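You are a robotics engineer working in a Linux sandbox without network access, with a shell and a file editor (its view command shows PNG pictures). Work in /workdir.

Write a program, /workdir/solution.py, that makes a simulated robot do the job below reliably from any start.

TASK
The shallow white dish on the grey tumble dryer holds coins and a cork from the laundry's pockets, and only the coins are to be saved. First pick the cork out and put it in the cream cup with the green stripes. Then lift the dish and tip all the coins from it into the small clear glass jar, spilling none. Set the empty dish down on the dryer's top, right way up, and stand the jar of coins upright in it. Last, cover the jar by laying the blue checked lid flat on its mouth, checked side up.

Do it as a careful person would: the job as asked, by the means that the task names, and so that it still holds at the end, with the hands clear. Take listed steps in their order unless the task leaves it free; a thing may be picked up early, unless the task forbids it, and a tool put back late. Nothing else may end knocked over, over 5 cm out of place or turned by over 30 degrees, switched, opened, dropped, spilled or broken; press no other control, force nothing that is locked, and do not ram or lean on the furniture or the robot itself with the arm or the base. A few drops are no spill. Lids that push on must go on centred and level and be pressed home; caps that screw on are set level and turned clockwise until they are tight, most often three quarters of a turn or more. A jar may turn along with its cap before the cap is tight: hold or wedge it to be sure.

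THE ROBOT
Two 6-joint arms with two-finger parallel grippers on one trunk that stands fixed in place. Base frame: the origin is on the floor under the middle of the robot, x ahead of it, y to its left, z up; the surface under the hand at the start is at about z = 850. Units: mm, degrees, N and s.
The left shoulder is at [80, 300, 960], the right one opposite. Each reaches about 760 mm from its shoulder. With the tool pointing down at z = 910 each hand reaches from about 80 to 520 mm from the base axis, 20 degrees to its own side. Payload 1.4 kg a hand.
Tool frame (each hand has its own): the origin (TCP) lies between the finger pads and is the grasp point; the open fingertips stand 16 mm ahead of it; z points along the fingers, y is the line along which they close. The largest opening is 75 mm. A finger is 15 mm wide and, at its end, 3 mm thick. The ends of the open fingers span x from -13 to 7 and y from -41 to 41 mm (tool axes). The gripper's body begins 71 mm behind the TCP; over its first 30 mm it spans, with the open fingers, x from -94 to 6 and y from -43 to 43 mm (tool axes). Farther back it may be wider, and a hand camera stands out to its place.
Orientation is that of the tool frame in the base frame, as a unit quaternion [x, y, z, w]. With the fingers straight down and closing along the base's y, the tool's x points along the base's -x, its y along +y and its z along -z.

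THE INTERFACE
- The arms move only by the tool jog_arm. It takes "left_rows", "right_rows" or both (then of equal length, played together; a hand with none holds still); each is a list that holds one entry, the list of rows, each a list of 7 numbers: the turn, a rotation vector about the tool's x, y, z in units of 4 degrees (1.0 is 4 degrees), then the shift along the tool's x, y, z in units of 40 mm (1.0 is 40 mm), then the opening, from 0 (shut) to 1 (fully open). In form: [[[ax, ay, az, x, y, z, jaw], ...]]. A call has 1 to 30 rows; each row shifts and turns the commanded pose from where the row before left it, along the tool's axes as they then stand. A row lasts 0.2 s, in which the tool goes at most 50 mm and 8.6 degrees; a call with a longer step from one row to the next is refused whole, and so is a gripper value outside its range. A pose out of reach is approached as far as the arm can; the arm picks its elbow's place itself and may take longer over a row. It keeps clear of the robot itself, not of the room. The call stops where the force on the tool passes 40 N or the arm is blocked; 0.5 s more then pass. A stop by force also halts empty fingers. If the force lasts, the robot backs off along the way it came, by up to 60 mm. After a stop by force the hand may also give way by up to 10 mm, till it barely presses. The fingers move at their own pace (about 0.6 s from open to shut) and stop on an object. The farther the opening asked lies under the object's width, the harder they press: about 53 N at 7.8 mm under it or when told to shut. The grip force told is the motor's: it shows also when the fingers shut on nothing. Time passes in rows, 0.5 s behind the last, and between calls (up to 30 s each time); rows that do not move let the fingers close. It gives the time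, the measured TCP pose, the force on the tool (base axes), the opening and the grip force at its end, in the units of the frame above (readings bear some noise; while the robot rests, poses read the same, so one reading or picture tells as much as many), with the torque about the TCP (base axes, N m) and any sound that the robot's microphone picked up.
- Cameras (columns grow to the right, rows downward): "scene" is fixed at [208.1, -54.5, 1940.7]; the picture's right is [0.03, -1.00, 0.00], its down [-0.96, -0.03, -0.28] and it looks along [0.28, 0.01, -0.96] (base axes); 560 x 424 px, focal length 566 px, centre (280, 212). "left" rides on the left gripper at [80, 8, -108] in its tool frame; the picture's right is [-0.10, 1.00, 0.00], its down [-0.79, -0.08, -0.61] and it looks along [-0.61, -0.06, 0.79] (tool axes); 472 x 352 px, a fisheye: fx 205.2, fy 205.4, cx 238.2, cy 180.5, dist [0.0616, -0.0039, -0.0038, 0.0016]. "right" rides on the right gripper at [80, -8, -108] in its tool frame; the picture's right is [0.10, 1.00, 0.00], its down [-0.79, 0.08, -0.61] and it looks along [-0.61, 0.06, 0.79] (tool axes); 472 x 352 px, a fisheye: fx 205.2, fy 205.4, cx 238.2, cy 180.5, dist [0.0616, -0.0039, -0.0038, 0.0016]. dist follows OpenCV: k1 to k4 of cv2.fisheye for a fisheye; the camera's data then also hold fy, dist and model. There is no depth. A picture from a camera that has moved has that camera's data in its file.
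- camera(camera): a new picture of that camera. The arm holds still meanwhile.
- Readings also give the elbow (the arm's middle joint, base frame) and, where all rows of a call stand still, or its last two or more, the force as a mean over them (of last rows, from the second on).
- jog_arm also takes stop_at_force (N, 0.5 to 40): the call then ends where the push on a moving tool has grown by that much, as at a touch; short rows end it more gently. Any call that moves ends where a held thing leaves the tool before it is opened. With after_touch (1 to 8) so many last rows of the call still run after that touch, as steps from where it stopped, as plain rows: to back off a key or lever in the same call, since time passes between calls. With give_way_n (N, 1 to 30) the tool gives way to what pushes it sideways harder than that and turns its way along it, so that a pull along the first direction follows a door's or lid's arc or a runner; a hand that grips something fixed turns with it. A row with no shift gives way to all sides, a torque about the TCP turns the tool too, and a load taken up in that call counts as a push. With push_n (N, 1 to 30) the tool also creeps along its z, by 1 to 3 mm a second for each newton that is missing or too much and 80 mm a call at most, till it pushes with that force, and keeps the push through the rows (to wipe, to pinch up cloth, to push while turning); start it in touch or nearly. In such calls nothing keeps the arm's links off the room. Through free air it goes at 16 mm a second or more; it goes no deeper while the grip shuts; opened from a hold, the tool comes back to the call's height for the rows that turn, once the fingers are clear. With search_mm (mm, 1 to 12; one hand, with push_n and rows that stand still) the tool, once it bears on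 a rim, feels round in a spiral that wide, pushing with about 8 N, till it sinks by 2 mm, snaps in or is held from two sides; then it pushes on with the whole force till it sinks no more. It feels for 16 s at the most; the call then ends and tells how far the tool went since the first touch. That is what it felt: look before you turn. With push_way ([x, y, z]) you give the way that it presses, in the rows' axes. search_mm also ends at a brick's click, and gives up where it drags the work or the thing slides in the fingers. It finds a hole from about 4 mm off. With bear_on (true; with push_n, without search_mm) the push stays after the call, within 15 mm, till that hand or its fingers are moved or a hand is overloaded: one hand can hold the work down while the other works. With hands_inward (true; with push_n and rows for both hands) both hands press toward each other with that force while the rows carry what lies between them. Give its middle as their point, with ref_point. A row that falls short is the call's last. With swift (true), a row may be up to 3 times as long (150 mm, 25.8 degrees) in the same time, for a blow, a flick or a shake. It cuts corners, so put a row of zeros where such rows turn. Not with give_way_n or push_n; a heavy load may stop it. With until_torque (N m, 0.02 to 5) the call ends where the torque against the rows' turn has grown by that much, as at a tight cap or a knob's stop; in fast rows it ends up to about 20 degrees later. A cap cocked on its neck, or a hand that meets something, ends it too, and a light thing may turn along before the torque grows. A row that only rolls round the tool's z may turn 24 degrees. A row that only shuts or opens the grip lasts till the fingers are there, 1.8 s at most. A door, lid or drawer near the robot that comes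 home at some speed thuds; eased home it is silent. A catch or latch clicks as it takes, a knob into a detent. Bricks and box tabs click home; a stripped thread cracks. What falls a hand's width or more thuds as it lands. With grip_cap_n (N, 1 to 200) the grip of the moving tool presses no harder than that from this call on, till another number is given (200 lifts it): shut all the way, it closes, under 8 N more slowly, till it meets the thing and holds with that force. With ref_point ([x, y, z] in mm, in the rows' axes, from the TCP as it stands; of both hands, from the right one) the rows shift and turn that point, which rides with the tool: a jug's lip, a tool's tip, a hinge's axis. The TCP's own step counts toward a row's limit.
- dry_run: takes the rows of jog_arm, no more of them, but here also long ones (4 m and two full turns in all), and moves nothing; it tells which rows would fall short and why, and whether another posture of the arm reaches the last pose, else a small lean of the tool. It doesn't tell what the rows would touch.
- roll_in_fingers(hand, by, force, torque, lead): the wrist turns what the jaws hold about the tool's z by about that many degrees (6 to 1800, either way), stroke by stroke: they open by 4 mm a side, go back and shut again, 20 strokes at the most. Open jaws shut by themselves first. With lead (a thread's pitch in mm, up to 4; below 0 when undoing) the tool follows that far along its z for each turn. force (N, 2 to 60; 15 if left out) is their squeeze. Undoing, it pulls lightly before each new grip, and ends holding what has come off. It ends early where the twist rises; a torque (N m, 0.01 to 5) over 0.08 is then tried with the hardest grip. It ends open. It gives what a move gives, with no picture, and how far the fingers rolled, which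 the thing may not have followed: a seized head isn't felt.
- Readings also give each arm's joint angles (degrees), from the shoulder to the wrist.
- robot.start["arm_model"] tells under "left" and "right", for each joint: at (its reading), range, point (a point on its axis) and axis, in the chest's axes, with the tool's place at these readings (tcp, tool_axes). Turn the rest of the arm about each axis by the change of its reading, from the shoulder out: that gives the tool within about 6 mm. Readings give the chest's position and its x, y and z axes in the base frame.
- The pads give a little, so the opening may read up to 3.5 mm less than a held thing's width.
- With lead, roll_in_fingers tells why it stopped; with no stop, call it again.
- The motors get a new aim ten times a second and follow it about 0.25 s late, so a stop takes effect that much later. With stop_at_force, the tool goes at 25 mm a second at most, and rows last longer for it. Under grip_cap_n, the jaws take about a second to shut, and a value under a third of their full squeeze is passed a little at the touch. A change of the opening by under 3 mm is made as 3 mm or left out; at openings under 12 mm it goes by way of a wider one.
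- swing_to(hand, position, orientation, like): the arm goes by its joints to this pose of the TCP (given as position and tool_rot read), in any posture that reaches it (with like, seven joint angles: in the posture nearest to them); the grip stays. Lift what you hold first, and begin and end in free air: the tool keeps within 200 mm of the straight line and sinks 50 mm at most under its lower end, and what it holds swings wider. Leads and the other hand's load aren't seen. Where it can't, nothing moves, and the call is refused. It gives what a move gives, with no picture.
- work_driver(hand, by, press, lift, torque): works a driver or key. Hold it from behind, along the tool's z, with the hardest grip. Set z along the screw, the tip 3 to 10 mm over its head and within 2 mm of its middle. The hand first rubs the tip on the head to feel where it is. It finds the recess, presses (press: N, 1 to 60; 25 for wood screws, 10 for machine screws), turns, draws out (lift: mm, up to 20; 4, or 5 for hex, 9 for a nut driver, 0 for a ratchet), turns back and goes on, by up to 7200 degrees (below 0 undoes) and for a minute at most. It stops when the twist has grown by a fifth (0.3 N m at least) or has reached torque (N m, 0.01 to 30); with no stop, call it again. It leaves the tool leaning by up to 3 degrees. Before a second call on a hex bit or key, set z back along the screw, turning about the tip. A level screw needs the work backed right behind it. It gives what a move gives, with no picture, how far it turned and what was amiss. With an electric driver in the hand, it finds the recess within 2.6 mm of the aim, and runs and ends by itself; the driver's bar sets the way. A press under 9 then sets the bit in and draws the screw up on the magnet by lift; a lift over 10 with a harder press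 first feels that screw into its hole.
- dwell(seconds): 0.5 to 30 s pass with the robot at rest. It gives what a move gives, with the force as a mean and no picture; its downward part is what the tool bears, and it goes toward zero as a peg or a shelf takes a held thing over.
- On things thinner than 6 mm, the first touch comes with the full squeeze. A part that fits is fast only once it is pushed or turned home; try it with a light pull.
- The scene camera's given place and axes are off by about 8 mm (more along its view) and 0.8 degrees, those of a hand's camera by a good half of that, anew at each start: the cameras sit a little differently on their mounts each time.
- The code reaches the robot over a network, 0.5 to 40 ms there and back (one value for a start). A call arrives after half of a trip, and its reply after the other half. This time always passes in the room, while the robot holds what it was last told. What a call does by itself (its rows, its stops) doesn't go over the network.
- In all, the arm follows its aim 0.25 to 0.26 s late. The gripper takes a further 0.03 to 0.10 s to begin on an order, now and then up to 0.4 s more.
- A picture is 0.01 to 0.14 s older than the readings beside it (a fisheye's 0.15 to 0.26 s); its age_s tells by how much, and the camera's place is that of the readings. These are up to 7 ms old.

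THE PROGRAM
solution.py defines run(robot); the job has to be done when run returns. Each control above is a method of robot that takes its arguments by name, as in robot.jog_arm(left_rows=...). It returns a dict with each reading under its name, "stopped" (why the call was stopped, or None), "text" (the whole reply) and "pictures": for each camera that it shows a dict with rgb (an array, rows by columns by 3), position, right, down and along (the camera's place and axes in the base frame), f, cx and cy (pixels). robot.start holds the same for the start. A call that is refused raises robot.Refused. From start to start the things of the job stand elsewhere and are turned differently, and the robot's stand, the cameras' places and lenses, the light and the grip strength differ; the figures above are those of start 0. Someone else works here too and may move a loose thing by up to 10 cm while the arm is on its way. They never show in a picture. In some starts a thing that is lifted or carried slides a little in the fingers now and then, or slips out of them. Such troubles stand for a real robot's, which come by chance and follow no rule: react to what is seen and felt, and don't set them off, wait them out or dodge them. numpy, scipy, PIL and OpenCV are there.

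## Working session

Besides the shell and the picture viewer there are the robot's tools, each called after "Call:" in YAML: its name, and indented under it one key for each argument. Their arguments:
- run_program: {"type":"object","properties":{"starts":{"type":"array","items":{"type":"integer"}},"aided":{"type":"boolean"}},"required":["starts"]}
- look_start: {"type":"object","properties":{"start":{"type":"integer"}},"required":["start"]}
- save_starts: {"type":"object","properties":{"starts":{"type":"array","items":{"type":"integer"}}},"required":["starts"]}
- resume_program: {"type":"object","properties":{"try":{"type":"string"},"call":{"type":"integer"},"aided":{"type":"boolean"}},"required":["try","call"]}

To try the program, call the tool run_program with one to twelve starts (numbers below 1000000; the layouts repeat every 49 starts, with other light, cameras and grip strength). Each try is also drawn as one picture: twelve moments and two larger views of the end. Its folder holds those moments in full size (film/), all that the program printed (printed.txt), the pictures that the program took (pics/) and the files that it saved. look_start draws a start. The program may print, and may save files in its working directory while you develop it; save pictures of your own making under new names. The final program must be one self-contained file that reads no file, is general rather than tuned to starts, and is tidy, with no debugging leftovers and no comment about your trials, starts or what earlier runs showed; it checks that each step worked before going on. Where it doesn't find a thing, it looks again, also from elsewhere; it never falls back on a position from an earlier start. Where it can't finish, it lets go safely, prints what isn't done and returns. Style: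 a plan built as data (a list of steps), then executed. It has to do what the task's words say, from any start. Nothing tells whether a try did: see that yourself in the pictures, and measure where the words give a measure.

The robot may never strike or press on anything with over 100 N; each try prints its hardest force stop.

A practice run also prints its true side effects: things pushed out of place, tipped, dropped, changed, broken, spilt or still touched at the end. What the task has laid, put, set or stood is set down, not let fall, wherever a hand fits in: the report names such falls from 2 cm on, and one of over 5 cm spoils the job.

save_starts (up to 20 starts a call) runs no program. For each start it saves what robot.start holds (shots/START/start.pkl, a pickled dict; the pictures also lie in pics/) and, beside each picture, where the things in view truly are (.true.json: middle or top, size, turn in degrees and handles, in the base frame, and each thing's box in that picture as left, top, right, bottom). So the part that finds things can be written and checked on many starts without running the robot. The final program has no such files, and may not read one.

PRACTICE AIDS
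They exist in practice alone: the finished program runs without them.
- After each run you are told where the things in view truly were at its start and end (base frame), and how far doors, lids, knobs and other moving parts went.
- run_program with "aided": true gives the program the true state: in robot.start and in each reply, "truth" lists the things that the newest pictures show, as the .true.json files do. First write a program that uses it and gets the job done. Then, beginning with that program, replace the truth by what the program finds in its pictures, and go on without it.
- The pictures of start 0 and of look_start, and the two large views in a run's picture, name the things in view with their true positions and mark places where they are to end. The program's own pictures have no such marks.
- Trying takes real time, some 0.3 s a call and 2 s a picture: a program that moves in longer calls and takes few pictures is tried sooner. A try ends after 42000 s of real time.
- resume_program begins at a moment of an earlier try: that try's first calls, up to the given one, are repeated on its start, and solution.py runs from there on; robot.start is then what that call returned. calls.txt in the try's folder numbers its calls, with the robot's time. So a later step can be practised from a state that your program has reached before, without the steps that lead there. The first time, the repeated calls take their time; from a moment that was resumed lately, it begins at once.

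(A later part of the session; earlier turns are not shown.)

View /tmp/m.png

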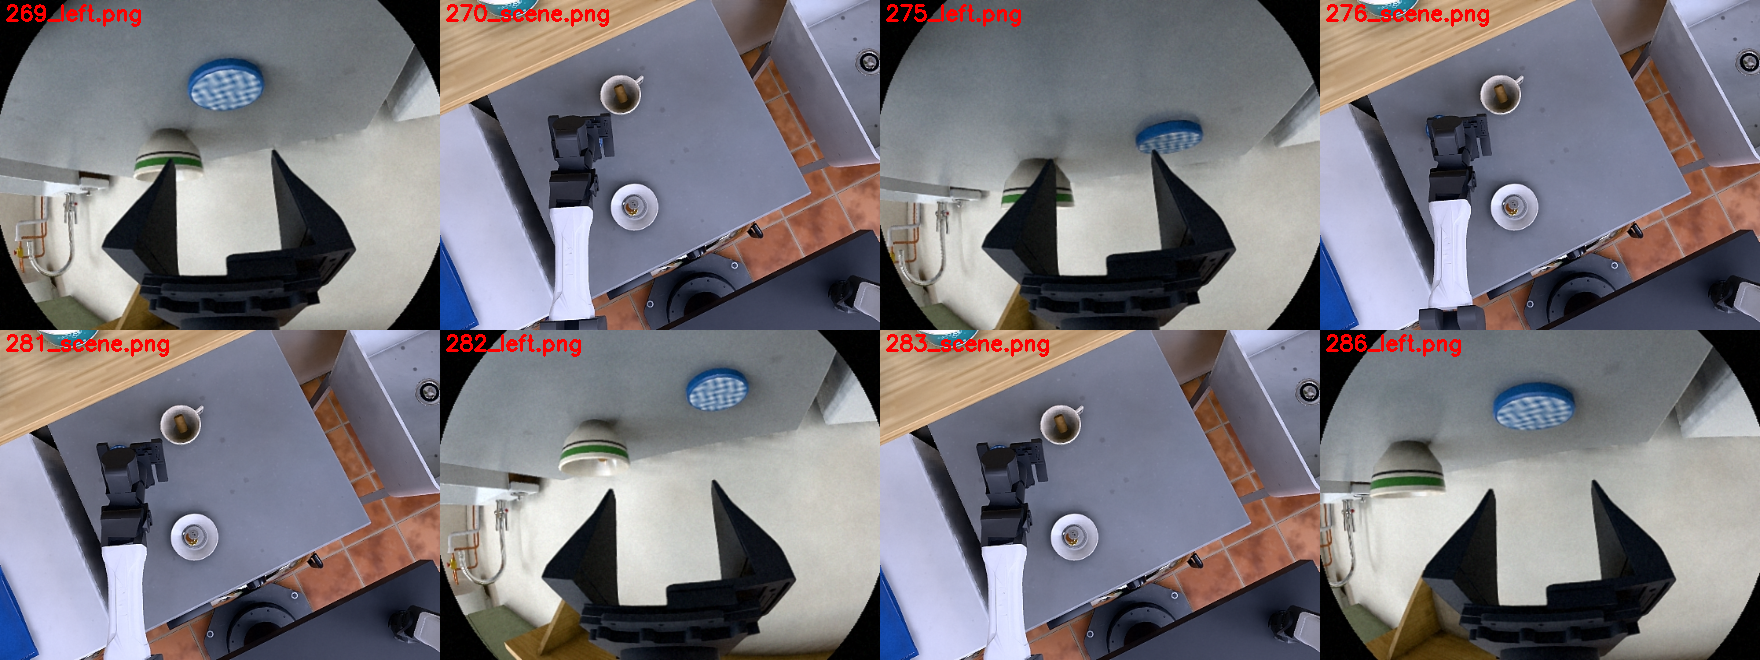

